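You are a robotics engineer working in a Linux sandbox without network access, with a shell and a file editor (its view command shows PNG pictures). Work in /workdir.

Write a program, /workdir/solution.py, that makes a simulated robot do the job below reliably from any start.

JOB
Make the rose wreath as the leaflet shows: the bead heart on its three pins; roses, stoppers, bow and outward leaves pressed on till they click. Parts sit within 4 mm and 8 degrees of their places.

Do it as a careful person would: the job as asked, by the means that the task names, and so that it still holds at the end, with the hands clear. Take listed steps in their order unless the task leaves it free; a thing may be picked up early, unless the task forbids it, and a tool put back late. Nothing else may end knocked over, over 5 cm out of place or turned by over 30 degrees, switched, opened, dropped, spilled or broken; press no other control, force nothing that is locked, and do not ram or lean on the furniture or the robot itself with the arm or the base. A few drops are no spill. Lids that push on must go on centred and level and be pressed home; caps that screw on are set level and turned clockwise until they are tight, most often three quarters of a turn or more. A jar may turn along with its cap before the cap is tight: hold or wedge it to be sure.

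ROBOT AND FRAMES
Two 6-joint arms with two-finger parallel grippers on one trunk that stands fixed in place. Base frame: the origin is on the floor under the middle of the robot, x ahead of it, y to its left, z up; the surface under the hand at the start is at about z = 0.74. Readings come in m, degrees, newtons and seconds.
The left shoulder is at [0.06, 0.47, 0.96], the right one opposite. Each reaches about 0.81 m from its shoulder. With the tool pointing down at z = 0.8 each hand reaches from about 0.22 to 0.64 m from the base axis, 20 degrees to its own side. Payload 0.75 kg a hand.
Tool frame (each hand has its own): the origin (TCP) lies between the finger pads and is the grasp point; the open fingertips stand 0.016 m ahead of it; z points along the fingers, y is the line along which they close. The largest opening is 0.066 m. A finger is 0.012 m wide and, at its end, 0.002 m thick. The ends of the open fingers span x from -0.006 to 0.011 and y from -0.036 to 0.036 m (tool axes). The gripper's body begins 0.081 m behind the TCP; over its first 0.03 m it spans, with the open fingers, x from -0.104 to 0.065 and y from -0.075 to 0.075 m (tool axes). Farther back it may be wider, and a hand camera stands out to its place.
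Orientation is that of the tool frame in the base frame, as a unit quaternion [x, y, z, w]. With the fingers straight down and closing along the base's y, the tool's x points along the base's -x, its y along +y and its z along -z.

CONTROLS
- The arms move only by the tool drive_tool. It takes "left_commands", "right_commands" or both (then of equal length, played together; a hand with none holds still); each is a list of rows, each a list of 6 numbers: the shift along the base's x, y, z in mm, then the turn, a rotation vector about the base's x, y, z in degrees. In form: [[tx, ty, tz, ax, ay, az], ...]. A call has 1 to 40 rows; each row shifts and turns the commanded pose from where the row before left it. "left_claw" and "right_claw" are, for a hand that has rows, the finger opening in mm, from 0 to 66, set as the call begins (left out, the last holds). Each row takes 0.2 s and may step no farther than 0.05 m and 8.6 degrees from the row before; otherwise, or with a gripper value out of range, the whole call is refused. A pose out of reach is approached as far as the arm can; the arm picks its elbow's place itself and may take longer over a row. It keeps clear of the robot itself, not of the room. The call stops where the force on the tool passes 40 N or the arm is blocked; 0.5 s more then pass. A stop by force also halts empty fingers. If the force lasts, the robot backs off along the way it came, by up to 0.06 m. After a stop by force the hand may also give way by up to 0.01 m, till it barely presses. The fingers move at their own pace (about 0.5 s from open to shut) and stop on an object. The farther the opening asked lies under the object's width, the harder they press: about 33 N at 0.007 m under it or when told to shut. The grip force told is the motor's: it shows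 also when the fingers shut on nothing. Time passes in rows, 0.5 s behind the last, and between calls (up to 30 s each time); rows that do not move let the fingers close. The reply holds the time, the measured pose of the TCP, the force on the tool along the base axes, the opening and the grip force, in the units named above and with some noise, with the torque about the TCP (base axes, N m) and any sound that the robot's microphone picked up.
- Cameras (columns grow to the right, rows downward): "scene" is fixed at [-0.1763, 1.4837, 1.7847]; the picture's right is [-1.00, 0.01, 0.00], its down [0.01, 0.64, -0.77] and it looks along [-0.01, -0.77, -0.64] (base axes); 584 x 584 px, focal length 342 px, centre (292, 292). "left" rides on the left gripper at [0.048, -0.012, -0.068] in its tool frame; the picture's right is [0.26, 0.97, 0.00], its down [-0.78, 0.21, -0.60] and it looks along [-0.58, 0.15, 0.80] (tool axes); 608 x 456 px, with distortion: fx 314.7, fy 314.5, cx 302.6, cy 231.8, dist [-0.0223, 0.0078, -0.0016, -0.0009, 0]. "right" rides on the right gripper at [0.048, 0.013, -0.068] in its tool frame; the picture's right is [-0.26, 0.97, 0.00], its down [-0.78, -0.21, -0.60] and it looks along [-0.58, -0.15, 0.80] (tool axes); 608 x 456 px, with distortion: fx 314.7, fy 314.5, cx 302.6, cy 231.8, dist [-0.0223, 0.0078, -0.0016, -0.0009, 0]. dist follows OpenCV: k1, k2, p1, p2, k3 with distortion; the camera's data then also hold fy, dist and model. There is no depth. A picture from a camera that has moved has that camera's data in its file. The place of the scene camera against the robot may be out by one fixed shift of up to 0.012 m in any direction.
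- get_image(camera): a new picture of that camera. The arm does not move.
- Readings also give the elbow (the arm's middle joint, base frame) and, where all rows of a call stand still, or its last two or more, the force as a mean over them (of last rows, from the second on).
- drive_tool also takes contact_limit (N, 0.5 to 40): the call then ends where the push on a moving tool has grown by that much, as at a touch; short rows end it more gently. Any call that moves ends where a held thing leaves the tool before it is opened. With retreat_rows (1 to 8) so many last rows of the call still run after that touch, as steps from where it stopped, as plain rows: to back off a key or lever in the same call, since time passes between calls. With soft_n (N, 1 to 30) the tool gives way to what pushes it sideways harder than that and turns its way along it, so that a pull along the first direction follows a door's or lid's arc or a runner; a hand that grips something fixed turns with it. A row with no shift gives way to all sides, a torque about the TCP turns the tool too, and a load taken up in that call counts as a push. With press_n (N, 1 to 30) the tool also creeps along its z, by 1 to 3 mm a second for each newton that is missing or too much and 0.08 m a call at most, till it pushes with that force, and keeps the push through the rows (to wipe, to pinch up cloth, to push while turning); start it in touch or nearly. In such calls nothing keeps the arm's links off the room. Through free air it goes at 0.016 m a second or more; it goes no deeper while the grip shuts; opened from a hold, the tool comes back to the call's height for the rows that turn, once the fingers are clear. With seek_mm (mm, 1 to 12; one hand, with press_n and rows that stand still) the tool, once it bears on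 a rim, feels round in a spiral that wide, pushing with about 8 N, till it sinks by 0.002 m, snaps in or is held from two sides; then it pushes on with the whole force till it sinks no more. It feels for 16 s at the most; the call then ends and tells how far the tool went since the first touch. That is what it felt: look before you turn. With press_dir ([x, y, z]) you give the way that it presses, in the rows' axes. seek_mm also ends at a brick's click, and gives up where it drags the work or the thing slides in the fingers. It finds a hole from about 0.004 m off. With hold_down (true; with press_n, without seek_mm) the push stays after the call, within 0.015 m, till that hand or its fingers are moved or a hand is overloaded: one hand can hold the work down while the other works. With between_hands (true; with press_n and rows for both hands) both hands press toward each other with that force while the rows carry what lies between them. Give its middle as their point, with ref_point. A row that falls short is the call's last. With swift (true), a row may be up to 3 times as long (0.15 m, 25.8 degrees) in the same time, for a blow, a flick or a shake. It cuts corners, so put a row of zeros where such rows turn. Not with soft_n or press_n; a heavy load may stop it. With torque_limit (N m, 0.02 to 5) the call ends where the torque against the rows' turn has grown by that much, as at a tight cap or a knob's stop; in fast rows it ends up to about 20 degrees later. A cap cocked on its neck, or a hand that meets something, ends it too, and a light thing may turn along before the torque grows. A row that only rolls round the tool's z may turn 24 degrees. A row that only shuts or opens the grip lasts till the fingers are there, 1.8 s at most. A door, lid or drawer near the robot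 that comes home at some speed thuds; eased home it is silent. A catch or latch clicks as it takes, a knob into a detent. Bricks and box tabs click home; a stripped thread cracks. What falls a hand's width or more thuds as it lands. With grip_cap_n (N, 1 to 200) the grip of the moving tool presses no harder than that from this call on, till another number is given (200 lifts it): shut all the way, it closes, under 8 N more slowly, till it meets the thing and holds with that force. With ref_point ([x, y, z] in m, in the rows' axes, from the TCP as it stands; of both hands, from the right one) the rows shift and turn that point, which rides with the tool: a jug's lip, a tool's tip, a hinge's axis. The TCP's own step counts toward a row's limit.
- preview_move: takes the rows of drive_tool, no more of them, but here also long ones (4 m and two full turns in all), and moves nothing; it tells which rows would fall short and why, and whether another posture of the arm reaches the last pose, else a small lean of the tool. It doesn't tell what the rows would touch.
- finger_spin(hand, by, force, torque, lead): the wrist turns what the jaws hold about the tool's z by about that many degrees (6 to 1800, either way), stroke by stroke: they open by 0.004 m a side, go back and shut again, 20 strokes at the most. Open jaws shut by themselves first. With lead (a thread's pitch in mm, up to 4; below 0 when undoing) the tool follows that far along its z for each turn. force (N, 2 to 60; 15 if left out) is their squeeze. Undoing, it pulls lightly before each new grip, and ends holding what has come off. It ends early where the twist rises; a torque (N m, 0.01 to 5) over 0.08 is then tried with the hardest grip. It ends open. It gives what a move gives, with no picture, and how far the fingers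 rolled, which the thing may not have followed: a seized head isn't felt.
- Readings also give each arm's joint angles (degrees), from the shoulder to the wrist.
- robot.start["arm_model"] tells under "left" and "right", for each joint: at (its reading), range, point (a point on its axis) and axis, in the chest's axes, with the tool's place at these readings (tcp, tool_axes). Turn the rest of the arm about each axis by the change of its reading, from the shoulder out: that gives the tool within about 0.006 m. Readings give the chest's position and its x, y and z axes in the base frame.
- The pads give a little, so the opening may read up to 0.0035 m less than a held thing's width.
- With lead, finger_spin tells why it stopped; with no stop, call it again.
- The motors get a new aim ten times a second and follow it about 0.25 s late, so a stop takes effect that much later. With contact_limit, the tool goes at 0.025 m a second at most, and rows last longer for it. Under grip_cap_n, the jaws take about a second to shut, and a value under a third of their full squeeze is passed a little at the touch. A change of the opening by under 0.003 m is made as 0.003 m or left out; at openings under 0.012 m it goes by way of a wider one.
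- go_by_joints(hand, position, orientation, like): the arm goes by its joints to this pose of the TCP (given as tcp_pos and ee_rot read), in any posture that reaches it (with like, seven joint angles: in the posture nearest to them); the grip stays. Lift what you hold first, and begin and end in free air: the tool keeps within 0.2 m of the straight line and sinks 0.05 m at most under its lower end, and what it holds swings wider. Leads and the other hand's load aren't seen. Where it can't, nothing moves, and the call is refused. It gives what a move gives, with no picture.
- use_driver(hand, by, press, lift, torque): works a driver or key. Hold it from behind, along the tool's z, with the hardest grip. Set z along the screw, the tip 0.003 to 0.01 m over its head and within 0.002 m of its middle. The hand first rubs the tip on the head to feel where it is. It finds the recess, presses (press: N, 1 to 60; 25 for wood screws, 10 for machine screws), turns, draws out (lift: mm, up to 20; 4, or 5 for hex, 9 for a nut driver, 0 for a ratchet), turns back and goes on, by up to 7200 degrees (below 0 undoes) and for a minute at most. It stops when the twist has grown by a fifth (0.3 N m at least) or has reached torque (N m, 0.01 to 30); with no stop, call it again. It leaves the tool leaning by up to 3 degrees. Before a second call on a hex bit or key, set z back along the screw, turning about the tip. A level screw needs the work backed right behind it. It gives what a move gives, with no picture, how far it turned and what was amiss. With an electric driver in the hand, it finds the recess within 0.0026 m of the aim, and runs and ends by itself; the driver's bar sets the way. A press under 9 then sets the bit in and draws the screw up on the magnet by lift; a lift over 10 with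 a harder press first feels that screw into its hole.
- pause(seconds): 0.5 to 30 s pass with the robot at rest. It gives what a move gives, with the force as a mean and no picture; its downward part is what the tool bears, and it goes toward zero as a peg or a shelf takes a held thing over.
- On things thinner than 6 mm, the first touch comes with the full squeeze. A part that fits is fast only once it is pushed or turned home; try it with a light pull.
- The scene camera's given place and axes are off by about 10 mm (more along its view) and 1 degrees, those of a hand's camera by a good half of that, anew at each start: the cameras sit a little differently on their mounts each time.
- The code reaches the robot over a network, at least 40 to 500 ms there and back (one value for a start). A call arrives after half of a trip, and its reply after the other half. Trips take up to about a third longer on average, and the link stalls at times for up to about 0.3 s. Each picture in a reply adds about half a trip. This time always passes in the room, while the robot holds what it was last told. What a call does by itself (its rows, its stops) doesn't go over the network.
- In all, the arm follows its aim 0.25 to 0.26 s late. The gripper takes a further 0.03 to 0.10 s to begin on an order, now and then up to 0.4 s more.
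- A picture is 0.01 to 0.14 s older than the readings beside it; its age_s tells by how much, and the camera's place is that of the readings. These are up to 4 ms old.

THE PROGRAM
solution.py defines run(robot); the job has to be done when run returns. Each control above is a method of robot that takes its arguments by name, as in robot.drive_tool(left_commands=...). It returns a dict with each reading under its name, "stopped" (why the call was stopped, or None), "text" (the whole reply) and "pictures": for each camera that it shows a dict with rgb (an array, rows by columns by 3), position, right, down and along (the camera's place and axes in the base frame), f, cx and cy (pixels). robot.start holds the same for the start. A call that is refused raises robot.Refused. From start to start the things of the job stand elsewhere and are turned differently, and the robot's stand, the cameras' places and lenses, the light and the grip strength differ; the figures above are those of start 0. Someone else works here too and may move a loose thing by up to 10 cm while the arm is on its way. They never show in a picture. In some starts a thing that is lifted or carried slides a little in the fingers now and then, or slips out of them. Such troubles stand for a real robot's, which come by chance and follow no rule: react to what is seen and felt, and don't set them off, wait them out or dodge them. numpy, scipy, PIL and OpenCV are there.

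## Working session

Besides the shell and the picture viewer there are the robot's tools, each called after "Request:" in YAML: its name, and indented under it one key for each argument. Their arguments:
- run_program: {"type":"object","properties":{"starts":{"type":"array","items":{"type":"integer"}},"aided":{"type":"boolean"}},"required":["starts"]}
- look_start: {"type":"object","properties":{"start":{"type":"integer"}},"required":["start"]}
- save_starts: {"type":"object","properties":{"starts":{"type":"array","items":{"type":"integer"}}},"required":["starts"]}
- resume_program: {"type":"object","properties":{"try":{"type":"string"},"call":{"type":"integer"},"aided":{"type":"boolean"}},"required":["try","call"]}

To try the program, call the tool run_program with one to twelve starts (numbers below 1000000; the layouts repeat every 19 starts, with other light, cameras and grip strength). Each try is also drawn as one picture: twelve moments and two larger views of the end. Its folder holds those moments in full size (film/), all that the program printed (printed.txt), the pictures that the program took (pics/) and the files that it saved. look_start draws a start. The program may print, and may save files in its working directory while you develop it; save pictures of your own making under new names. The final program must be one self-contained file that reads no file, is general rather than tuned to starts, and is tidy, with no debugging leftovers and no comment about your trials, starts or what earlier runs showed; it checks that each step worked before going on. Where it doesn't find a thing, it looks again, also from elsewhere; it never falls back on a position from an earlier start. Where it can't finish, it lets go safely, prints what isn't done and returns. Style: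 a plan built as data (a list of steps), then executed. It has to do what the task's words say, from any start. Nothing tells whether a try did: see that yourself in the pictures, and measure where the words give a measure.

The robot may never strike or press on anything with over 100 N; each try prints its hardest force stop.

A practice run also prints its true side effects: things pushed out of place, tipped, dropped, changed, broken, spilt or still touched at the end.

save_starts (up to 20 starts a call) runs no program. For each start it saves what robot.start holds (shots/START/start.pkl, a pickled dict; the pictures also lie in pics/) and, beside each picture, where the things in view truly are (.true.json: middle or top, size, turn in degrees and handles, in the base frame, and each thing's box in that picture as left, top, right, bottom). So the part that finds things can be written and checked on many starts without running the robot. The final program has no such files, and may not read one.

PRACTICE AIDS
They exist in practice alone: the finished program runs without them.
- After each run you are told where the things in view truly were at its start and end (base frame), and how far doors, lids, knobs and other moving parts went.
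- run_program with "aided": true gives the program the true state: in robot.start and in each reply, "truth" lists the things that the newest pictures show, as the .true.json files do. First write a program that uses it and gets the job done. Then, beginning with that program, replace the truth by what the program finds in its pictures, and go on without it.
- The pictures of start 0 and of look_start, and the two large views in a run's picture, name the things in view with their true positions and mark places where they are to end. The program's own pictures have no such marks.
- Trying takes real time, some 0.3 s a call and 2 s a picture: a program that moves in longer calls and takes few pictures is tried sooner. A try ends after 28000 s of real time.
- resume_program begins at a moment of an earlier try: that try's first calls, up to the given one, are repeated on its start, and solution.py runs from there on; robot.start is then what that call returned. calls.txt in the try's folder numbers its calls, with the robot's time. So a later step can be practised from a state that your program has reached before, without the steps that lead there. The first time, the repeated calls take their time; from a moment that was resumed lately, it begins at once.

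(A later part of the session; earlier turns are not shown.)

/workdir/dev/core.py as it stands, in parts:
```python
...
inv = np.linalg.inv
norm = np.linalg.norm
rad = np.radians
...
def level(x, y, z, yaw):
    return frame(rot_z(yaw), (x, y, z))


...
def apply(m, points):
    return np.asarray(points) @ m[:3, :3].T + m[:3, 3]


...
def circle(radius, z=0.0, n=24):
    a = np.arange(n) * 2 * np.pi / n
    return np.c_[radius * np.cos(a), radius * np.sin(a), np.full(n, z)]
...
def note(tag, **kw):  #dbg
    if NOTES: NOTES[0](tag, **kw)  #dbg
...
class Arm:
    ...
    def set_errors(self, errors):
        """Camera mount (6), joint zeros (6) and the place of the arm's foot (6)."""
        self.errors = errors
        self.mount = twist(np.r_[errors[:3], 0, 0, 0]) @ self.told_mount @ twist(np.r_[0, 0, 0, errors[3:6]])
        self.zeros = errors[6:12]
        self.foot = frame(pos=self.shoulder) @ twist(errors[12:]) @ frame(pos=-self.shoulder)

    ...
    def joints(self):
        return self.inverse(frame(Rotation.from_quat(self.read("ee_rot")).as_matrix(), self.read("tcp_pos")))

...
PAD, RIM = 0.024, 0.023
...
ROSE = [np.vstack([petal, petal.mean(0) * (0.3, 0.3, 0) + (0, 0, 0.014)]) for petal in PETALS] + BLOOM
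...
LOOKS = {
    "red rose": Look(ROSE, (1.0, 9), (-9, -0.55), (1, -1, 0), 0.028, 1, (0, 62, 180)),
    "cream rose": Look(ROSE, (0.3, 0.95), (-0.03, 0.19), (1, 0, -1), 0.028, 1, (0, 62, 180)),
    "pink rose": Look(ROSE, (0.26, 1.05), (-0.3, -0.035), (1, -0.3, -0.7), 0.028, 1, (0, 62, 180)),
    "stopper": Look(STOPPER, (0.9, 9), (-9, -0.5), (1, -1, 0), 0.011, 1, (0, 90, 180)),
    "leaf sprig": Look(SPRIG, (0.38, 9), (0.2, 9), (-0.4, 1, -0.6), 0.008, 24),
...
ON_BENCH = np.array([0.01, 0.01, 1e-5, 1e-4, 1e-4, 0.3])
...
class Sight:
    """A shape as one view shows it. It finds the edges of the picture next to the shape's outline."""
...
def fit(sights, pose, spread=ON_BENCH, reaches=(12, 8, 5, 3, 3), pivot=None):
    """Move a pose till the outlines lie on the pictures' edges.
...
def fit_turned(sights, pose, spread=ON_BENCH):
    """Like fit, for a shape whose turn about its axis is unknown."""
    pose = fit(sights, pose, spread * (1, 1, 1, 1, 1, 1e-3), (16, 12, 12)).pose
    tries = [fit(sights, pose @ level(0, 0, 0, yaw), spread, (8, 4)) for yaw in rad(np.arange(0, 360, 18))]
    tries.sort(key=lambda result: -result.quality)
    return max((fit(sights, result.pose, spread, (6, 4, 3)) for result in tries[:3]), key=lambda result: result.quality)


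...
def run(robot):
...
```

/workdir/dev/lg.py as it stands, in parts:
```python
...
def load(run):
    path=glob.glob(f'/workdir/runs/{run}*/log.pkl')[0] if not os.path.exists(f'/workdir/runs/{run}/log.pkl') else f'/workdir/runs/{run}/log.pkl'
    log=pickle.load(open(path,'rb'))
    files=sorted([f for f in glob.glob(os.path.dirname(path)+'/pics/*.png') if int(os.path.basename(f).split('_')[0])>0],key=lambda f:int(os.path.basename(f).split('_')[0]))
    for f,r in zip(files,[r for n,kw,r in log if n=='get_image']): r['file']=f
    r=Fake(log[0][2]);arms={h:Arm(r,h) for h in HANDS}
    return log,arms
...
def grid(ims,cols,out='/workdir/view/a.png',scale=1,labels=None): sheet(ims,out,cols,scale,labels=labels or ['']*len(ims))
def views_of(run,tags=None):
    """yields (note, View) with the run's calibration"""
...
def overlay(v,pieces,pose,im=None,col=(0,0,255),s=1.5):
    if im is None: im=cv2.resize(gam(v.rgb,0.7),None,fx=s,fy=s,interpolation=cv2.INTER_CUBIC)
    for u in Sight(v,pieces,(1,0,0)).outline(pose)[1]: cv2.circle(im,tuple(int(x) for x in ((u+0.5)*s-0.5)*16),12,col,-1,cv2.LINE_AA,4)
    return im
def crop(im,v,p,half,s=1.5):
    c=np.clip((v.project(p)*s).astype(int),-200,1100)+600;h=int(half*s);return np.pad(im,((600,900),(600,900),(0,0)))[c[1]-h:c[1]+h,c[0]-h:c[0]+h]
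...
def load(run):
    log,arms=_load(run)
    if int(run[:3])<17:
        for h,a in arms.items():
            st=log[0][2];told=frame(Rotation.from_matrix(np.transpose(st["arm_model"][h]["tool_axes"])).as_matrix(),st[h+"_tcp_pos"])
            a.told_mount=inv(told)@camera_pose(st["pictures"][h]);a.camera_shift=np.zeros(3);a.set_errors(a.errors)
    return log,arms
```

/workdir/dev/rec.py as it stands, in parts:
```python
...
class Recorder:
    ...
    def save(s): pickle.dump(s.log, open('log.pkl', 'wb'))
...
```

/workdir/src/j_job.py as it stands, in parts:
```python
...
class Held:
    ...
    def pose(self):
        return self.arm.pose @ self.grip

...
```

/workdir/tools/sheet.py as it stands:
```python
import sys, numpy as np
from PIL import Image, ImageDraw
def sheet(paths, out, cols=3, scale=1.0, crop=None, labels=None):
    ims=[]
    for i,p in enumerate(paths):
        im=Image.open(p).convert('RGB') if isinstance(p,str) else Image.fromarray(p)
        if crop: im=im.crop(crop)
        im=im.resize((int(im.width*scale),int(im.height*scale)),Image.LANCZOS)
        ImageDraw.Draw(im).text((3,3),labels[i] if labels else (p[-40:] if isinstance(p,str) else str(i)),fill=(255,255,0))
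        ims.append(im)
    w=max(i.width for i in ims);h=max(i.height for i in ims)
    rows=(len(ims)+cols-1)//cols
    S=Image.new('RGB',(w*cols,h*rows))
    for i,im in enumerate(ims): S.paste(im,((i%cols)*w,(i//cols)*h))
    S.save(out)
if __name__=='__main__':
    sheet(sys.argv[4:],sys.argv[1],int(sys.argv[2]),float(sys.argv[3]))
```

View /workdir/view/a.png

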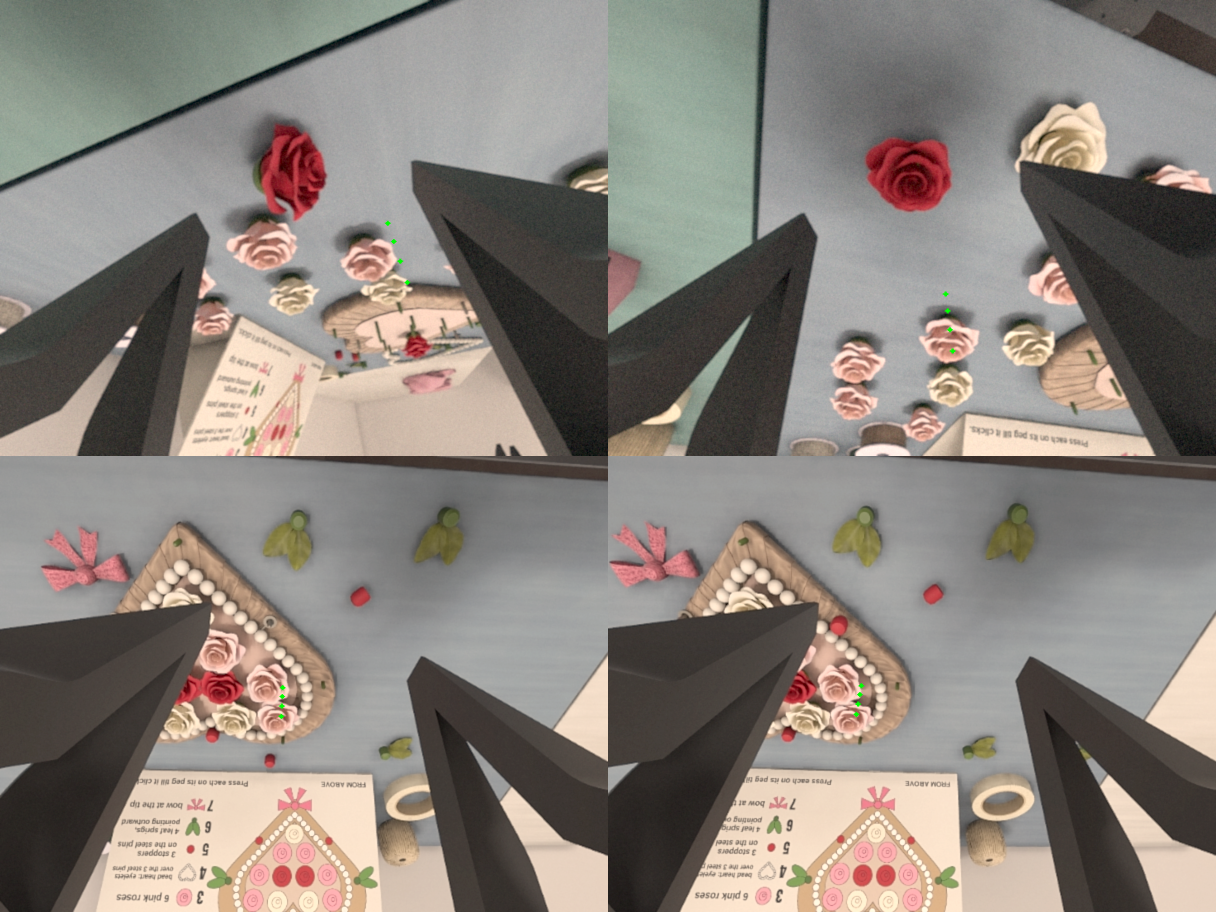

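```bash
cd /workdir && cat > /tmp/a.py <<'E'
import sys;sys.path.insert(0,'/workdir/dev')
from lg import *
for run,ns in(('019_start22',(216,)),('019_start24',(905,907,909,951))):
    log,arms=load(run);print(run)
    for n,kw,r in log:
        if n=='note' and kw['tag']=='calib':
            for a,e in zip(arms.values(),kw['errors']): a.set_errors(e)
        if n=='note' and kw['tag']=='final': form=kw['form']
    for n,kw,r in log:
        if n=='drive_tool' and r['n'] in ns:
            s='left' if 'left_commands' in kw else 'right';a=arms[s];a.reply=r
            P=[np.array([0.444,-0.222,0.74])] if '22' in run else [apply(form,(*p,PAD)) for p in [(0.078,0.091),(0.027,0.08)]]
            for p in P:
                Q=apply(inv(a.pose),np.vstack([circle(0.021,0.036),circle(0.0156,0.04)])+p)*1e3
                print(r['n'],p.round(3),'top centre',(apply(inv(a.pose),p+(0,0,0.04))*1e3).round(),'most x',Q[Q[:,0].argmax()].round(),'least z',Q[Q[:,2].argmin()].round(),'most x-z',Q[(Q[:,0]-Q[:,2]).argmax()].round())
im=Image.open('start0/pics/000_scene.png').crop((150,100,420,330)).resize((1080,920),Image.BICUBIC);im.save('view/a.png')
E
python3 /tmp/a.py
```

```text
019_start22
216 [ 0.444 -0.222  0.74 ] top centre [-117.    5. -120.] most x [-107.    5. -101.] least z [-134.    5. -133.] most x-z [-127.    5. -131.]
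019_start24
905 [0.462 0.155 0.764] top centre [-126.  -20. -112.] most x [-111.  -19.  -97.] least z [-139.  -21. -121.] most x-z [-113.  -19. -104.]
905 [0.411 0.145 0.764] top centre [-92. -52. -89.] most x [-77. -51. -74.] least z [-105.  -53.  -98.] most x-z [-79. -51. -81.]
907 [0.462 0.155 0.764] top centre [-122.  -19. -110.] most x [-107.  -18.  -95.] least z [-135.  -20. -118.] most x-z [-109.  -18. -101.]
907 [0.411 0.145 0.764] top centre [-88. -51. -87.] most x [-72. -50. -72.] least z [-101.  -52.  -96.] most x-z [-75. -50. -79.]
909 [0.462 0.155 0.764] top centre [-122.  -19. -109.] most x [-106.  -17.  -95.] least z [-135.  -20. -118.] most x-z [-109.  -18. -101.]
909 [0.411 0.145 0.764] top centre [-87. -51. -87.] most x [-72. -50. -72.] least z [-100.  -52.  -95.] most x-z [-74. -50. -78.]
951 [0.462 0.155 0.764] top centre [-122.  -20. -115.] most x [-107.  -18. -100.] least z [-135.  -21. -124.] most x-z [-109.  -19. -106.]
951 [0.411 0.145 0.764] top centre [-88. -52. -92.] most x [-73. -50. -77.] least z [-101.  -53. -101.] most x-z [-75. -51. -83.]
```

View /workdir/view/a.png

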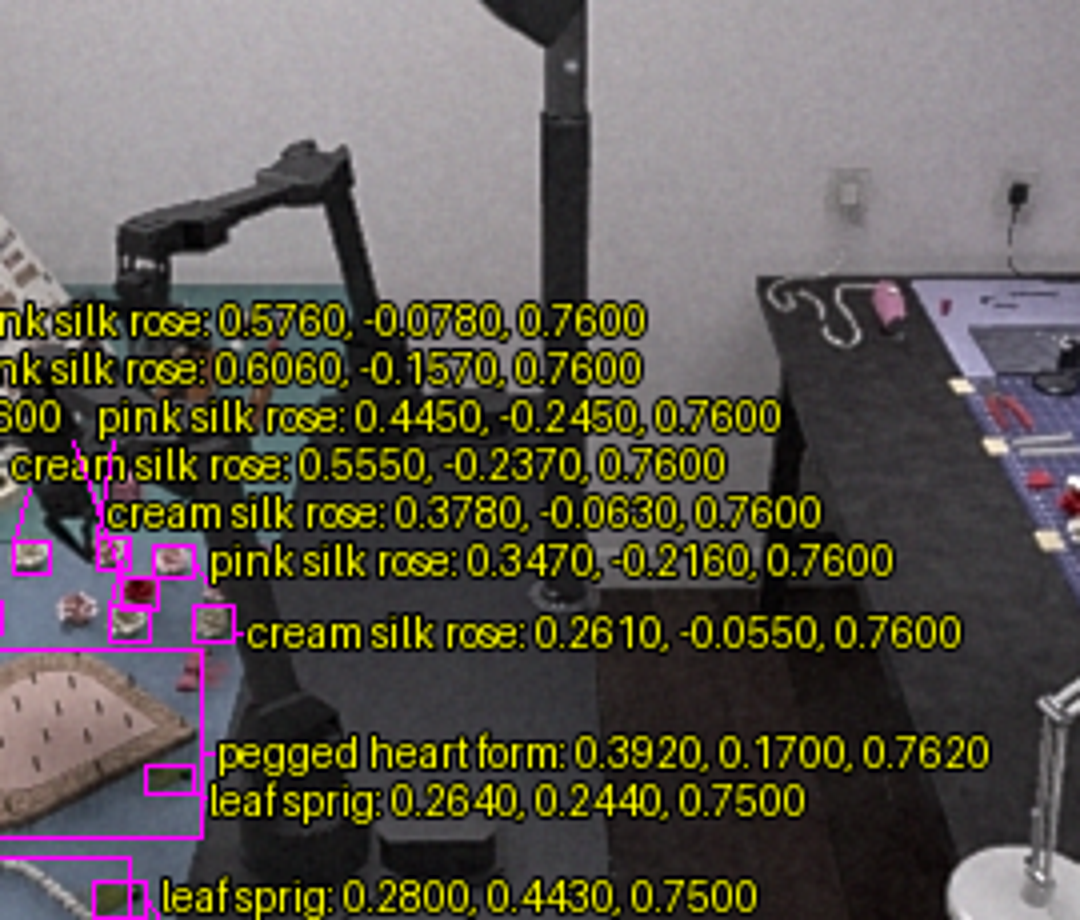

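```bash
cd /workdir && cat > /tmp/a.py <<'E'
import sys;sys.path.insert(0,'/workdir/dev')
from lg import *
for run,n0,n1 in(('019_start23',322,340),):
    log,arms=load(run);print(run)
    for n,kw,r in log:
        if n=='note' and kw['tag']=='calib':
            for a,e in zip(arms.values(),kw['errors']): a.set_errors(e)
    for n,kw,r in log:
        if n=='drive_tool' and n0<=r['n']<=n1:
            s='left' if 'left_commands' in kw else 'right';a=arms[s];a.reply=r
            print(r['n'],s[0],len(kw[s+'_commands']),np.sum(kw[s+'_commands'],0).round(0),(a.pose[:3,3]*1e3).round(1),np.degrees(a.joints).round(),r[s+'_joint angles'],(r['stopped'] or '')[:20])
            if r['n'] in(329,332): print(r.keys()) if r['n']==0 else print({k:v for k,v in r.items() if 'short' in k or 'note' in k})
mins=[]
for f in sorted(glob.glob('/workdir/runs/019*/log.pkl')):
    log,arms=load(f.split('/')[-2]);m=[]
    for n,kw,r in log:
        if n=='drive_tool':
            s='left' if 'left_commands' in kw else 'right';a=arms[s];a.reply=r;m.append((round(np.degrees(a.joints[2]),1),r['n']))
    print(f.split('/')[-2],[(float(a),b) for a,b in sorted(m)[:6]])
E
python3 /tmp/a.py; grep -A14 "call 31[0-9]$" runs/019_start23/out.txt | cut -c1-220 | head -40
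```

```text
019_start23
322 r 3 [ 0. -0. -1. -0. -0. -1.] [ 515.3 -324.3  776.1] [  14.   53.   64.    7.   83. -158.] [14.4, 52.8, 0.0, 63.6, 7.0, 83.2, -158.2] 
323 r 4 [0. 0. 0. 0. 0. 0.] [ 514.3 -324.5  776. ] [  14.   53.   63.    7.   84. -158.] [14.4, 52.9, 0.0, 63.6, 7.1, 83.5, -158.1] 
324 r 1 [0. 0. 0. 0. 0. 0.] [ 514.4 -324.5  776. ] [  14.   53.   64.    7.   84. -158.] [14.4, 52.9, 0.0, 63.6, 7.1, 83.5, -158.1] 
326 r 31 [ -76.  373.  137.    7.  -46. -143.] [438.6  46.1 902.7] [ 58.  66.  12. -14.  88.  35.] [57.7, 66.4, 0.0, 10.9, -13.5, 88.8, 35.0] 
327 r 1 [0. 0. 0. 0. 0. 0.] [438.6  46.1 902.8] [ 58.  66.  11. -14.  89.  35.] [57.7, 66.4, 0.0, 10.8, -13.5, 88.8, 35.0] 
329 r 8 [ 26. -14. -55.   2.  -2.  -0.] [451.5  35.5 898.6] [ 56.  62.  19. -12.  84.  35.] [55.8, 70.9, 0.0, 2.2, -12.1, 92.7, 32.7] 
{}
330 r 1 [0. 0. 0. 0. 0. 0.] [451.5  35.5 898.7] [ 56.  62.  19. -12.  84.  35.] [55.8, 70.9, 0.0, 2.2, -12.1, 92.7, 32.7] 
332 r 11 [ 10.   0. -63.   2.  -3.   0.] [464.5  32.1 898.6] [ 54.  62.  20. -10.  82.  33.] [53.9, 70.9, 0.0, 2.4, -9.6, 91.0, 31.8] stopped in row 11 (r
{}
333 r 17 [ -1.   5. -80.  -2.   2.  -0.] [464.5  32.  898.6] [ 54.  62.  21. -10.  82.  33.] [53.9, 71.0, 0.0, 2.2, -9.6, 91.1, 31.8] 
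334 r 17 [  1.   5. -74.  -1.   1.  -0.] [464.5  32.  898.7] [ 54.  62.  21. -10.  82.  33.] [53.9, 71.0, 0.0, 2.2, -9.6, 91.1, 31.8] 
335 r 21 [  0.   1. -50.  -1.   1.  -0.] [467.   36.7 860.3] [ 54.  69.  14. -10.  82.  33.] [53.9, 71.0, 0.0, 9.4, -9.4, 84.9, 32.9] 
336 r 4 [-2. -1. -6. -0.  1. -0.] [464.   34.9 849.9] [54. 71. 11. -9. 84. 33.] [53.9, 71.4, 0.0, 10.4, -9.0, 84.9, 32.9] 
337 r 7 [ 6. -2. 19.  1. -0. -1.] [467.   34.7 877.6] [54. 66. 16. -9. 83. 33.] [53.7, 70.6, 0.0, 6.9, -9.0, 87.2, 32.6] 
338 r 17 [ -4.   3. -40.  -1.   1.   0.] [464.7  29.4 819.7] [54. 65. 28. -9. 73. 35.] [53.6, 65.3, 0.0, 28.3, -9.3, 73.2, 35.0] 
339 r 4 [-2. -1. -5. -0.  1. -0.] [464.5  29.  819.9] [54. 65. 29. -9. 73. 35.] [53.6, 65.3, 0.0, 28.3, -9.3, 73.3, 35.1] 
340 r 5 [ 3.  3. 34.  3. -3.  0.] [463.8  29.  834.1] [54. 61. 33. -9. 70. 35.] [53.6, 61.3, 0.0, 33.7, -9.3, 70.3, 35.4] 
019_start20 [(14.4, 452), (14.8, 451), (28.2, 593), (28.4, 46), (28.4, 594), (28.5, 45)]
019_start22 [(15.5, 148), (15.9, 149), (28.2, 384), (28.3, 325), (28.7, 48), (28.7, 49)]
019_start23 [(11.2, 327), (11.2, 336), (11.7, 326), (13.4, 244), (14.4, 335), (16.1, 337)]
019_start24 [(22.7, 991), (22.8, 990), (26.1, 283), (26.4, 282), (28.0, 500), (28.1, 499)]
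019_start25 [(19.8, 25), (20.3, 26), (20.6, 24), (23.8, 248), (23.9, 247), (25.7, 402)]
019_start26 [(19.1, 619), (19.3, 618), (23.0, 403), (26.9, 58), (27.0, 57), (27.0, 244)]
019_start28 [(17.3, 378), (24.2, 364), (24.7, 363), (26.5, 375), (26.6, 376), (26.9, 377)]
019_start29 [(21.2, 248), (21.3, 247), (22.9, 363), (23.3, 364), (26.2, 566), (27.8, 133)]
019_start32 [(23.1, 370), (23.6, 202), (23.6, 203), (26.6, 360), (27.0, 361), (27.5, 363)]
019_start34 [(22.1, 25), (22.3, 24), (27.5, 72), (27.6, 372), (27.7, 71), (27.7, 371)]
019_start36 [(22.6, 165), (22.6, 166), (23.5, 674), (23.7, 673), (26.8, 413), (27.2, 414)]
019_start37 [(21.0, 294), (21.3, 293), (24.0, 46), (24.1, 45), (24.9, 232), (25.0, 231)]
cream rose [82.0, -36.0] right from [514.0, -324.0] cost 2.67 lean 22.0 via None call 315
   inspect [0.59, -0.07] 0.82 182
   at [-0.62, 0.04, -0.14] 0.6
   shut [-0.76, 0.25, -0.48] [-0.02, 0.18, -0.64] 0.67 w 43.4 g 31.7 grip [12.26, -0.34, 33.39]
   held [-0.32, 0.06, 0.37] [-0.0, -0.01, 0.0] q 0.44 0.49 90 w 43.4
   held [-0.15, 0.01, 0.15] [-0.0, -0.0, 0.0] q 0.5 0.51 90 w 43.4
   form [-0.21, -0.48] -0.14 q 0.89 227
     near [-0.62, -4.02, 99.21] rot [0.0, 4.2, 0.4] F 0 
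     near [-0.62, -4.02, 99.31] rot [0.0, 4.2, 0.4] F 0 
     in [1.44, 0.3, 60.94] rot [-0.7, 4.9, 0.4] F [-0.1, -0.0, 2.2] 
     more [-2.31, -1.98, 50.65] rot [-1.5, 6.2, 0.4] F [-0.1, -0.3, 1.6] 
     near [1.36, -1.26, 78.3] rot [0.0, 5.1, 0.2] F [0.4, 0.8, 3.2] 
     in [-1.6, -7.48, 20.48] rot [-1.5, 6.2, -0.4] F [3.4, 4.7, 5.5] 
     more [-1.88, -7.81, 20.6] rot [-1.4, 6.4, -0.5] F [0.9, -0.2, 6.0] 
     near [-2.11, -7.04, 34.75] rot [-0.1, 5.5, -0.3] F [1.7, 1.9, -1.2] 
```

```bash
cd /workdir && cat > /tmp/a.py <<'E'
import sys;sys.path.insert(0,'/workdir/dev')
from lg import *
for run,n0,n1 in(('019_start22',104,109),('019_start23',113,117)):
    log,arms=load(run);print(run)
    for n,kw,r in log:
        if n=='note' and kw['tag']=='calib':
            for a,e in zip(arms.values(),kw['errors']): a.set_errors(e)
    for n,kw,r in log:
        if n=='drive_tool' and n0<=r['n']<=n1:
            s='left' if 'left_commands' in kw else 'right';a=arms[s];a.reply=r
            print(r['n'],s[0],len(kw[s+'_commands']),np.sum(kw[s+'_commands'],0).round(0),(a.pose[:3,3]*1e3).round(1),a.pose[:3,2].round(2),np.degrees(a.joints).round(),r[s+'_joint angles'],(r['stopped'] or '')[:20])
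E
python3 /tmp/a.py; grep -A6 "^TEST stopper" runs/019_start2[23]/out.txt | cut -c1-260
```

```text
019_start22
104 l 4 [0. 0. 0. 0. 0. 0.] [549.3 277.8 763.1] [ 0.16  0.56 -0.81] [-34.  58.  60.  34.  77.  55.] [34.0, 58.2, 0.0, 60.2, -33.9, 77.0, -55.3] 
105 l 1 [0. 0. 0. 0. 0. 0.] [549.3 277.8 763.1] [ 0.16  0.56 -0.81] [-34.  58.  60.  34.  77.  55.] [34.0, 58.2, 0.0, 60.2, -33.9, 77.0, -55.3] 
107 l 40 [-246.  -20.  119.   51.   61.  146.] [300.9 256.7 881.8] [-0.93 -0.36 -0.06] [-19.  47.  94. -46. 117. -86.] [18.7, 46.7, 0.0, 93.5, 46.5, 117.1, 86.0] 
108 l 12 [  5.  -9. -79.  14.  22.  11.] [304.2 251.6 848.8] [-0.82 -0.54  0.21] [ -16.   57.   95.  -58.  120. -105.] [15.7, 57.4, 0.0, 94.9, 58.0, 119.5, 105.1] stopped in row 11 (l
109 l 40 [ 213.   31.    6.  -71.  -82. -140.] [520.2 288.  854.1] [-0.03  0.55 -0.83] [-33.  49.  59.  26.  93.  52.] [32.5, 49.0, 0.0, 58.8, -25.8, 93.1, -52.3] 
019_start23
113 l 4 [0. 0. 0. 0. 0. 0.] [513.9 408.5 763.4] [-0.21 -0.83 -0.52] [ 12.  58.  75. -52.  85. 139.] [-12.2, 57.7, 0.0, 74.7, 52.4, 84.8, -139.0] 
114 l 1 [0. 0. 0. 0. 0. 0.] [513.9 408.4 763.4] [-0.21 -0.83 -0.52] [ 12.  58.  75. -52.  85. 139.] [-12.2, 57.7, 0.0, 74.7, 52.4, 84.8, -139.0] 
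116 l 28 [-237. -162.   31.  -30.  109.   10.] [282.5 251.4 853.8] [ 0.06 -0.91  0.41] [ -9.  59. 135. -99. 116.  94.] [9.5, 59.4, 0.0, 134.7, 98.6, 116.2, -94.0] stopped in row 27 (l
117 l 22 [ 232.  159.  -57.   32. -110.   -9.] [510.2 407.4 785.3] [-0.21 -0.83 -0.52] [ 12.  54.  77. -52.  86. 138.] [-12.2, 54.2, 0.0, 77.0, 52.3, 85.8, -137.7] 
runs/019_start22/out.txt:TEST stopper 90 0 7.85
runs/019_start22/out.txt-   inspect [-0.01, 0.14] 0.82 41
runs/019_start22/out.txt-   at [-0.56, 0.74, 1.27] 1
runs/019_start22/out.txt-   shut [-0.23, 0.64, -0.07] [0.01, -0.01, -0.28] 0.86 w 16.6 g 32.8 grip [-7.37, -0.76, 22.65]
runs/019_start22/out.txt-TROUBLE the left arm was stopped on its way
runs/019_start22/out.txt-   form [-0.11, 0.06] 0.62 q 0.87 732
runs/019_start22/out.txt-survey {'red rose': [[294, -314], [468, -360]], 'cream rose': [[534, -184], [256, -232], [436, -142]], 'pink rose': [[516, -294], [444, -222], [266, -144], [638, -176], [602, -278], [346, -164]], 'bead heart': [[359, 413]], 'leaf sprig
--
runs/019_start23/out.txt:TEST stopper 110 0.0 21.57
runs/019_start23/out.txt-   inspect [0.25, 1.87] 0.74 60
runs/019_start23/out.txt-   at [-0.08, -0.42, 0.03] 0.6
runs/019_start23/out.txt-   shut [-0.05, 1.46, -0.58] [-0.03, 0.01, 0.79] 0.64 w 16.8 g 32.5 grip [16.89, -0.87, 16.67]
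runs/019_start23/out.txt-TROUBLE the left arm was stopped on its way
runs/019_start23/out.txt-TEST red rose 110 0.03 3.64
runs/019_start23/out.txt-   inspect [0.07, 3.49] 0.61 127
```

```bash
cd /workdir && grep -n -A4 -E "^pink rose \[.*left from \[25" runs/019_start36/out.txt | cut -c1-250; cat > /tmp/a.py <<'E'
import sys;sys.path.insert(0,'/workdir/dev')
from lg import *
V,arms,form=views_of('019_start36',('hover',))
ims=[]
for v in V:
    if v.note['kind']=='pink rose' and norm(v.note['pose'][:2,3]-(0.252,-0.154))<0.01:
        r=fit_turned([Sight(v,ROSE,LOOKS['pink rose'].mix)],v.note['pose']);print(v.n,r.quality,r.seen)
        ims.append(overlay(v,ROSE,r.pose,s=1))
grid(ims,2)
E
python3 /tmp/a.py
```

```text
122:pink rose [27.0, 80.0] left from [252.0, -154.0] cost 2.76 lean 22.0 via None call 312
123-   inspect [0.24, 0.3] 0.52 185
124-   inspect [0.24, 0.3] 0.52 185
125-pink rose: the pink rose is no longer where it was
126-TROUBLE the pink rose is no longer where it was call 316 [(None, 'snap', 0.0602, [0.252, -0.126, 0.815])]
--
171:pink rose [78.0, 91.0] left from [252.0, -152.0] cost 3.43 lean 22.0 via None call 437
172-   inspect [-0.1, -2.01] 0.52 174
173-   inspect [-0.11, -2.0] 0.52 175
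174-pink rose: the pink rose is no longer where it was
175-TROUBLE the pink rose is no longer where it was call 441 [(None, 'snap', 0.0605, [0.251, -0.126, 0.815])]
--
180:pink rose [78.0, 91.0] left from [252.0, -152.0] cost 3.43 lean 22.0 via None call 480
181-   inspect [2.04, -0.45] 0.78 181
182-   at [-0.59, 0.53, -1.32] 0.6
183-   shut [-0.0, -0.03, 1.25] [-0.61, -0.41, -0.09] 0.68 w 43.1 g 32.9 grip [11.28, 0.23, 31.98]
184-   held [0.09, -0.08, 1.29] [-0.0, 0.0, -0.0] q 0.0 0.09 86 w 43.1
316 0.5247963191138937 185
441 0.5161078482925927 175
484 0.7843742420218992 182
```

View /workdir/view/a.png

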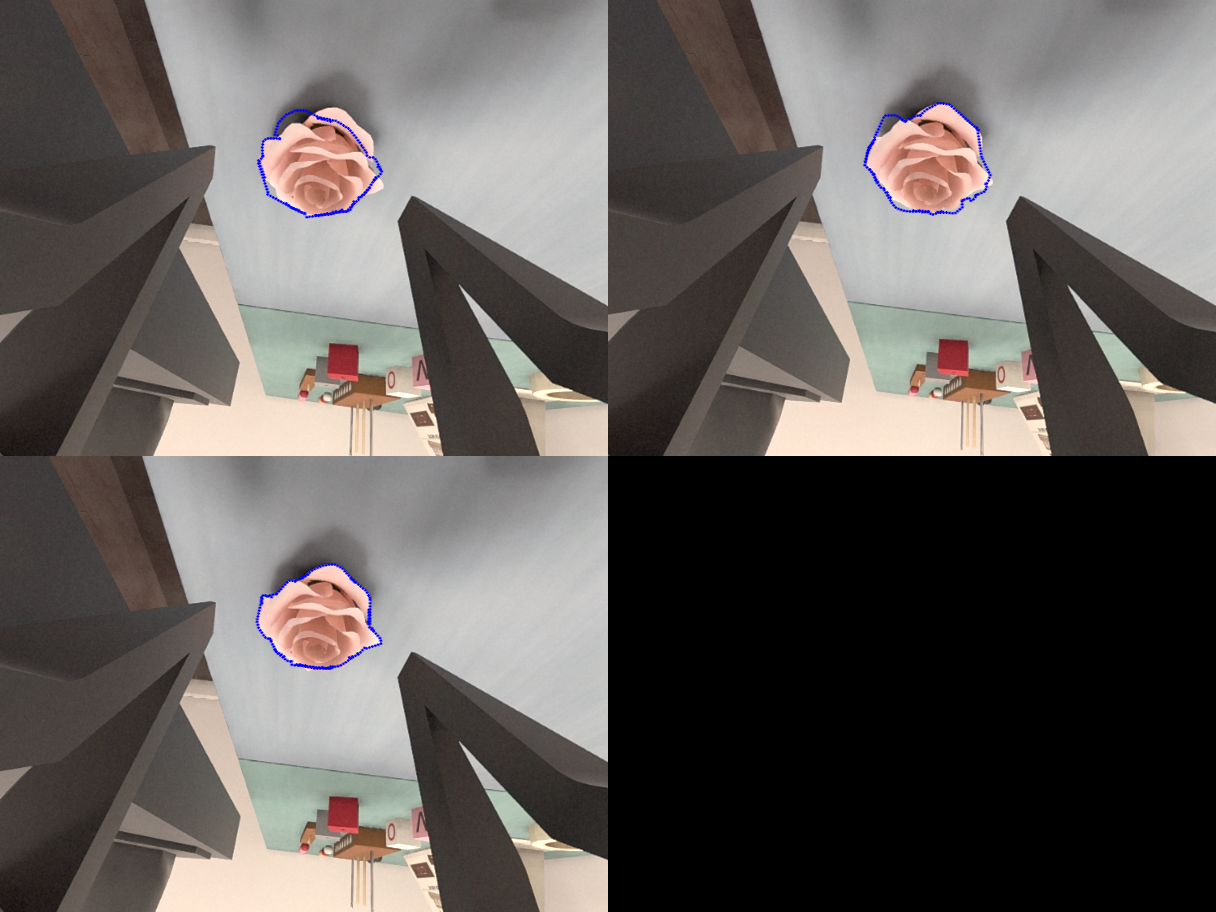

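```bash
cd /workdir && nproc && cat > /tmp/a.py <<'E'
import sys;sys.path.insert(0,'/workdir/dev')
from lg import *
import time
from multiprocessing import Pool
cv2.setNumThreads(1)
def ft(sights,pose,step,reach,top,spread=ON_BENCH):
    pose = fit(sights, pose, spread * (1, 1, 1, 1, 1, 1e-3), (16, 12, 12)).pose
    tries = [fit(sights, pose @ level(0, 0, 0, yaw), spread, reach) for yaw in rad(np.arange(0, 360, step))]
    tries.sort(key=lambda result: -result.quality)
    return max((fit(sights, result.pose, spread, (6, 4, 3)) for result in tries[:top]), key=lambda result: result.quality)
def job(run):
    V,arms,form=views_of(run,('hover',));out=[]
    for v in V:
        if 'rose' in v.note['kind']:
            S=[Sight(v,ROSE,LOOKS[v.note['kind']].mix)];row=[]
            for a in((18,(8,4),3),(10,(8,4),4),(12,(10,6,4),4),(6,(8,4),6)):
                t=time.process_time();r=ft(S,v.note['pose'],*a);row+=[r.quality,time.process_time()-t]
            out.append(row+[int(run[9:]),v.n])
    return out
R=np.array(sum(Pool(4).map(job,['019_start%d'%s for s in(20,25,26,28,32,34,36)]),[]))
print(len(R),R[:,:8].mean(0));Q=R[:,0:8:2];print((Q<Q.max(1,keepdims=True)-0.08).sum(0));print(R[(Q.min(1)<Q.max(1)-0.08)|(Q.max(1)<0.68)][:,[0,2,4,6,8,9]].round(2))
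E
OMP_NUM_THREADS=1 python3 /tmp/a.py
```

```text
2
94 [0.865  0.1282 0.8776 0.2102 0.879  0.254  0.8786 0.3426]
[3 0 0 0]
[[  0.47   0.9    0.9    0.9   32.   117.  ]
 [  0.39   0.41   0.46   0.43  34.   112.  ]
 [  0.52   0.79   0.81   0.8   36.   316.  ]
 [  0.52   0.79   0.8    0.8   36.   441.  ]]
```

```bash
cd /workdir && grep -n -B12 -A1 "TROUBLE the fingers did not get down" runs/019_start34/out.txt | cut -c1-220; python3 dev/brief.py 019 | cut -c1-230 | grep -v watch
```

```text
140-     press 12 [-0.26, -1.11, 0.56] rot [-1.2, -1.1, 1.2] F [1.7, 3.0, 8.9] 
141-     press 16 [-0.46, -1.81, -0.42] rot [-1.5, -0.9, 1.4] F [5.3, 7.5, 12.2] snap
142-pink rose [78.0, 91.0] right from [612.0, -182.0] cost 6.35 lean 16.0 via [340.0, -76.0] call 389
143-   inspect [0.6, 1.31] 0.87 181
144-   at [0.08, 1.49, -0.95] 1
145-   shut [0.88, -0.05, -0.6] [-0.26, 0.05, 0.41] 0.65 w 43.6 g 32.7 grip [11.72, -0.47, 33.97]
146-   held [-0.02, -0.09, 0.08] [0.0, 0.0, -0.0] q 0.62 0.61 85 w 43.6
147-   set [1.31, 2.48, 0.13]
148-pink rose [78.0, 91.0] left from [341.31, -73.52] cost 1.46 lean 16.0 via None call 405
149-   inspect [1.65, 2.23] 0.86 165
150-   at [3.22, -1.71, 5.68] 0.6
151-pink rose: the fingers did not get down to the pink rose
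152:TROUBLE the fingers did not get down to the pink rose call 414 [(None, 'snap', 0.0606, [0.346, -0.073, 0.782])]
153-   form [-1.82, -3.17] -1.0 q 0.87 590
== 019_start20 END cpu 44.058123669 wall 1387.1193387508392 calls 722
   dabs [1, 1, 1, 1, 1, 1, 1, 1, 1, 1, 1, 1, 1, 1, 1, 2, 1, 1, 1]
== 019_start22 END cpu 89.709458256 wall 1624.1106255054474 calls 919
140 red[30.0, 27.0] r [ 468. -360.] c2.7 l27.0 dabs0   the red rose is no longer where it was call 144 [(None, '', 0.06, [0.491, -0.37, 0.825])]
   dabs [1, 1, 1, 3, 1, 1, 3, 2, 1, 2, 2, 1, 1, 3, 1, 2, 1, 1, 1]
== 019_start23 END cpu 108.2662038 wall 2010.5974924564362 calls 1056
161 red[30.0, 27.0] r [ 596. -280.] c2.13 l27.0 dabs7  
503 pink[27.0, 80.0] r [ 238. -194.] c5.09 l0.0 via dabs0   the pink rose is no longer where it was call 506 [(None, 'snap', 0.0601, [0.236, -0.196, 0.844])]
   dabs [7, 1, 1, 3, 1, 2, 3, 2, 1, 1, 2, 1, 1, 1, 1, 1, 1, 1, 1]
== 019_start24 END cpu 171.665700109 wall 2417.410583972931 calls 1260
348 pink[-19.0, 28.0] l [ 300. -130.] c4.6 l22.0 dabs0   the pink rose is no longer where it was call 352 [(None, 'snap', 0.0604, [0.288, -0.103, 0.817])]
588 bead[0.0, 0.0] l [339. 421.] c8.97 l7.0 dabs0   the fingers did not close on the bead heart call 598 [(None, 'snap', 0.0256, [0.309, 0.501, 0.76])]
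745 stopper[-46.0, 85.0] l [306. 254.] c0.44 l0.0 dabs18   the stopper did not go on its peg call 835 [(None, '', 0.0166, [0.334, 0.15, 0.799])]
866 stopper[-46.0, 85.0] l [586. 148.] c1.76 l10.0 dabs1   the fingers did not get down to the stopper call 909 [(None, 'snap', 0.033, [0.325, 0.243, 0.778])] the fingers did not get down to the stopper call 953 [(None, 'snap', 0.
982 stopper[-46.0, -85.0] r [ 532. -614.] c0.37 l0.0 dabs0   the stopper is no longer where it was call 986 [(None, 'snap', 0.033, [0.528, -0.614, 0.811])] the fingers did not get down to the stopper call 1242 [(None, 'snap', 0.03
   dabs [1, 3, 1, 1, 1, 1, 1, 3, 1, 1, 1, 1, 18, 1]
== 019_start25 END cpu 47.342877041 wall 1314.2289412021637 calls 775
   dabs [1, 1, 1, 1, 1, 1, 1, 1, 2, 1, 1, 1, 1, 1, 1, 1, 1, 1, 4]
== 019_start26 END cpu 45.700580218 wall 1315.628220796585 calls 756
379 pink[78.0, -91.0] r [ 222. -370.] c2.57 l10.0 dabs1  1.0/1q0.2 1.1/0q0.2
   dabs [5, 1, 1, 2, 1, 1, 1, 1, 1, 1, 1, 1, 1, 1, 1, 1, 1, 1, 1]
== 019_start28 END cpu 43.134761286 wall 1323.2880532741547 calls 724
   dabs [3, 1, 3, 1, 1, 1, 1, 2, 2, 1, 1, 1, 1, 1, 1, 1, 1, 1, 2]
== 019_start29 END cpu 116.367321513 wall 1669.3871607780457 calls 945
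202 cream[-61.0, 0.0] r [ 496. -232.] c0.13 l8.0 dabs0   the fingers did not close on the cream rose call 211 [(None, 'snap', 0.0, [0.496, -0.23, 0.776])]
239 cream[-61.0, 0.0] r [ 538. -208.] c0.1 l8.0 dabs0   the cream rose is no longer where it was call 243 [(None, 'snap', 0.0599, [0.527, -0.218, 0.817])] no cream rose is in sight and in reach call 271 [(None, 'snap', 0.0661, [0.
354 cream[-61.0, 0.0] r [ 353. -204.] c0.2 l8.0 dabs1  0.1/0q0.2 0.2/0q0.2
402 pink[-19.0, 28.0] r [ 500. -324.] c4.6 l16.0 dabs0   the pink rose is no longer where it was call 405 [(None, 'snap', 0.0603, [0.48, -0.327, 0.841])]
535 pink[78.0, -91.0] r [ 254. -236.] c0.96 l8.0 dabs3  3.2/2q0.2 3.1/2q0.2
614 pink[78.0, 91.0] l [229.  19.] c0.07 l0.0 dabs3  0.9/4q0.2 0.8/4q0.2
   dabs [2, 1, 1, 1, 1, 1, 1, 1, 1, 3, 3, 1, 1, 1, 1, 3, 1, 1, 1]
== 019_start32 END cpu 57.733084437 wall 1259.9252622127533 calls 755
   dabs [3, 1, 1, 2, 1, 1, 1, 1, 1, 1, 1, 1, 1, 1, 1, 1, 1, 1, 1]
== 019_start34 END cpu 58.963729381 wall 1431.5910789966583 calls 768
405 pink[78.0, 91.0] l [341. -74.] c1.46 l16.0 dabs0   the fingers did not get down to the pink rose call 414 [(None, 'snap', 0.0606, [0.346, -0.073, 0.782])]
   dabs [1, 1, 2, 1, 1, 1, 1, 1, 1, 1, 1, 1, 1, 1, 1, 1, 1, 1, 1]
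== 019_start36 END cpu 78.222419913 wall 1469.846678495407 calls 794
312 pink[27.0, 80.0] l [ 252. -154.] c2.76 l22.0 dabs0   the pink rose is no longer where it was call 316 [(None, 'snap', 0.0602, [0.252, -0.126, 0.815])]
437 pink[78.0, 91.0] l [ 252. -152.] c3.43 l22.0 dabs0   the pink rose is no longer where it was call 441 [(None, 'snap', 0.0605, [0.251, -0.126, 0.815])]
480 pink[78.0, 91.0] l [ 252. -152.] c3.43 l22.0 dabs1  1.3/0q0.0 2.3/0q0.0
   dabs [1, 1, 1, 1, 1, 1, 3, 1, 4, 1, 1, 1, 1, 1, 1, 1, 1, 1, 1]
== 019_start37 END cpu 78.634533197 wall 1469.7121465206146 calls 837
190 cream[82.0, -36.0] r [ 584. -356.] c2.83 l22.0 dabs0   the cream rose is no longer where it was call 195 [(None, 'snap', 0.0601, [0.557, -0.364, 0.817])]
223 cream[82.0, -36.0] r [ 660. -328.] c2.74 l22.0 dabs0   the cream rose is no longer where it was call 227 [(None, 'snap', 0.0601, [0.631, -0.339, 0.816])]
   dabs [1, 1, 4, 2, 2, 1, 1, 1, 1, 1, 1, 1, 1, 1, 1, 1, 1, 1, 1]
```

```bash
cd /workdir && cat > /tmp/a.py <<'E'
import sys;sys.path.insert(0,'/workdir/dev')
from lg import *
for run,n0,n1 in(('019_start34',406,416),):
    log,arms=load(run);print(run)
    for n,kw,r in log:
        if n=='note' and kw['tag']=='calib':
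            for a,e in zip(arms.values(),kw['errors']): a.set_errors(e)
    for n,kw,r in log:
        if n=='drive_tool' and n0<=r['n']<=n1:
            s='left' if 'left_commands' in kw else 'right';a=arms[s];a.reply=r
            print(r['n'],s[0],len(kw[s+'_commands']),np.sum(kw[s+'_commands'],0).round(0),(a.pose[:3,3]*1e3).round(1),np.degrees(a.joints).round(1),r[s+'_joint angles'],r[s+'_ft_force'],(r['stopped'] or '')[:20])
E
python3 /tmp/a.py
```

```text
019_start34
406 r 15 [ -28. -340.  147.   -9.   13.  -42.] [ 301.2 -417.   990.3] [ 13.2 -20.6 124.6  -0.5  73.2  -2.3] [13.3, -20.6, 0.0, 124.6, -0.5, 73.3, -2.1] [2.5, 1.4, 1.4] 
407 l 19 [  43. -471. -166.  -11.   -9.  -69.] [332.3 -55.4 816.3] [-60.1  48.6  61.9  -6.7  58.4  21.7] [60.1, 48.5, 0.0, 62.1, 6.6, 58.3, -21.6] [-1.9, 3.4, 0.9] 
408 l 1 [0. 0. 0. 0. 0. 0.] [332.2 -55.3 816.1] [-60.1  48.6  61.9  -6.5  58.4  21.6] [60.1, 48.5, 0.0, 62.1, 6.6, 58.4, -21.6] [-2.2, 2.9, 0.3] 
410 l 5 [ 16. -17. -20.  -2.  -1.   1.] [347.5 -70.3 794.3] [-59.6  53.8  56.6  -6.6  56.4  21.4] [59.6, 53.8, 0.0, 56.5, 6.6, 56.6, -21.4] [-4.0, 5.2, 0.8] 
411 l 6 [ -8.  -3. -18.   1.   0.  -1.] [346.  -72.5 782.1] [-59.8  55.1  56.4  -6.8  55.1  21.9] [59.8, 55.0, 0.0, 56.5, 6.8, 55.1, -21.9] [-2.5, 6.3, 5.7] 
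412 l 4 [-2.  1. -3.  0.  1.  0.] [346.  -72.6 782.1] [-59.8  55.2  56.2  -6.8  55.3  21.7] [59.8, 55.1, 0.0, 56.5, 6.7, 55.2, -21.7] [-2.9, 5.4, 6.1] 
413 l 4 [-2.  1. -3.  0.  0. -0.] [346.  -72.5 782. ] [-59.8  55.2  56.2  -6.7  55.4  21.7] [59.8, 55.1, 0.0, 56.4, 6.6, 55.3, -21.7] [-3.1, 4.3, 7.1] 
414 l 4 [-2.  1. -3.  0.  0. -0.] [346.1 -72.6 782. ] [-59.8  55.4  55.9  -6.5  55.7  21.5] [59.8, 55.3, 0.0, 56.0, 6.6, 55.6, -21.5] [-1.5, 3.8, 10.6] 
415 l 2 [ 5. -0. 10. -1. -1.  0.] [346.  -72.7 782.2] [-59.8  55.5  55.5  -6.6  56.1  21.5] [59.8, 55.4, 0.0, 55.8, 6.6, 56.0, -21.5] [-2.0, 5.5, 5.0] 
416 l 3 [0. 0. 0. 0. 0. 0.] [346.  -72.6 782.1] [-59.9  55.5  55.6  -6.4  56.   21.4] [59.8, 55.4, 0.0, 55.8, 6.5, 56.0, -21.5] [1.2, -1.6, 0.4] 
```

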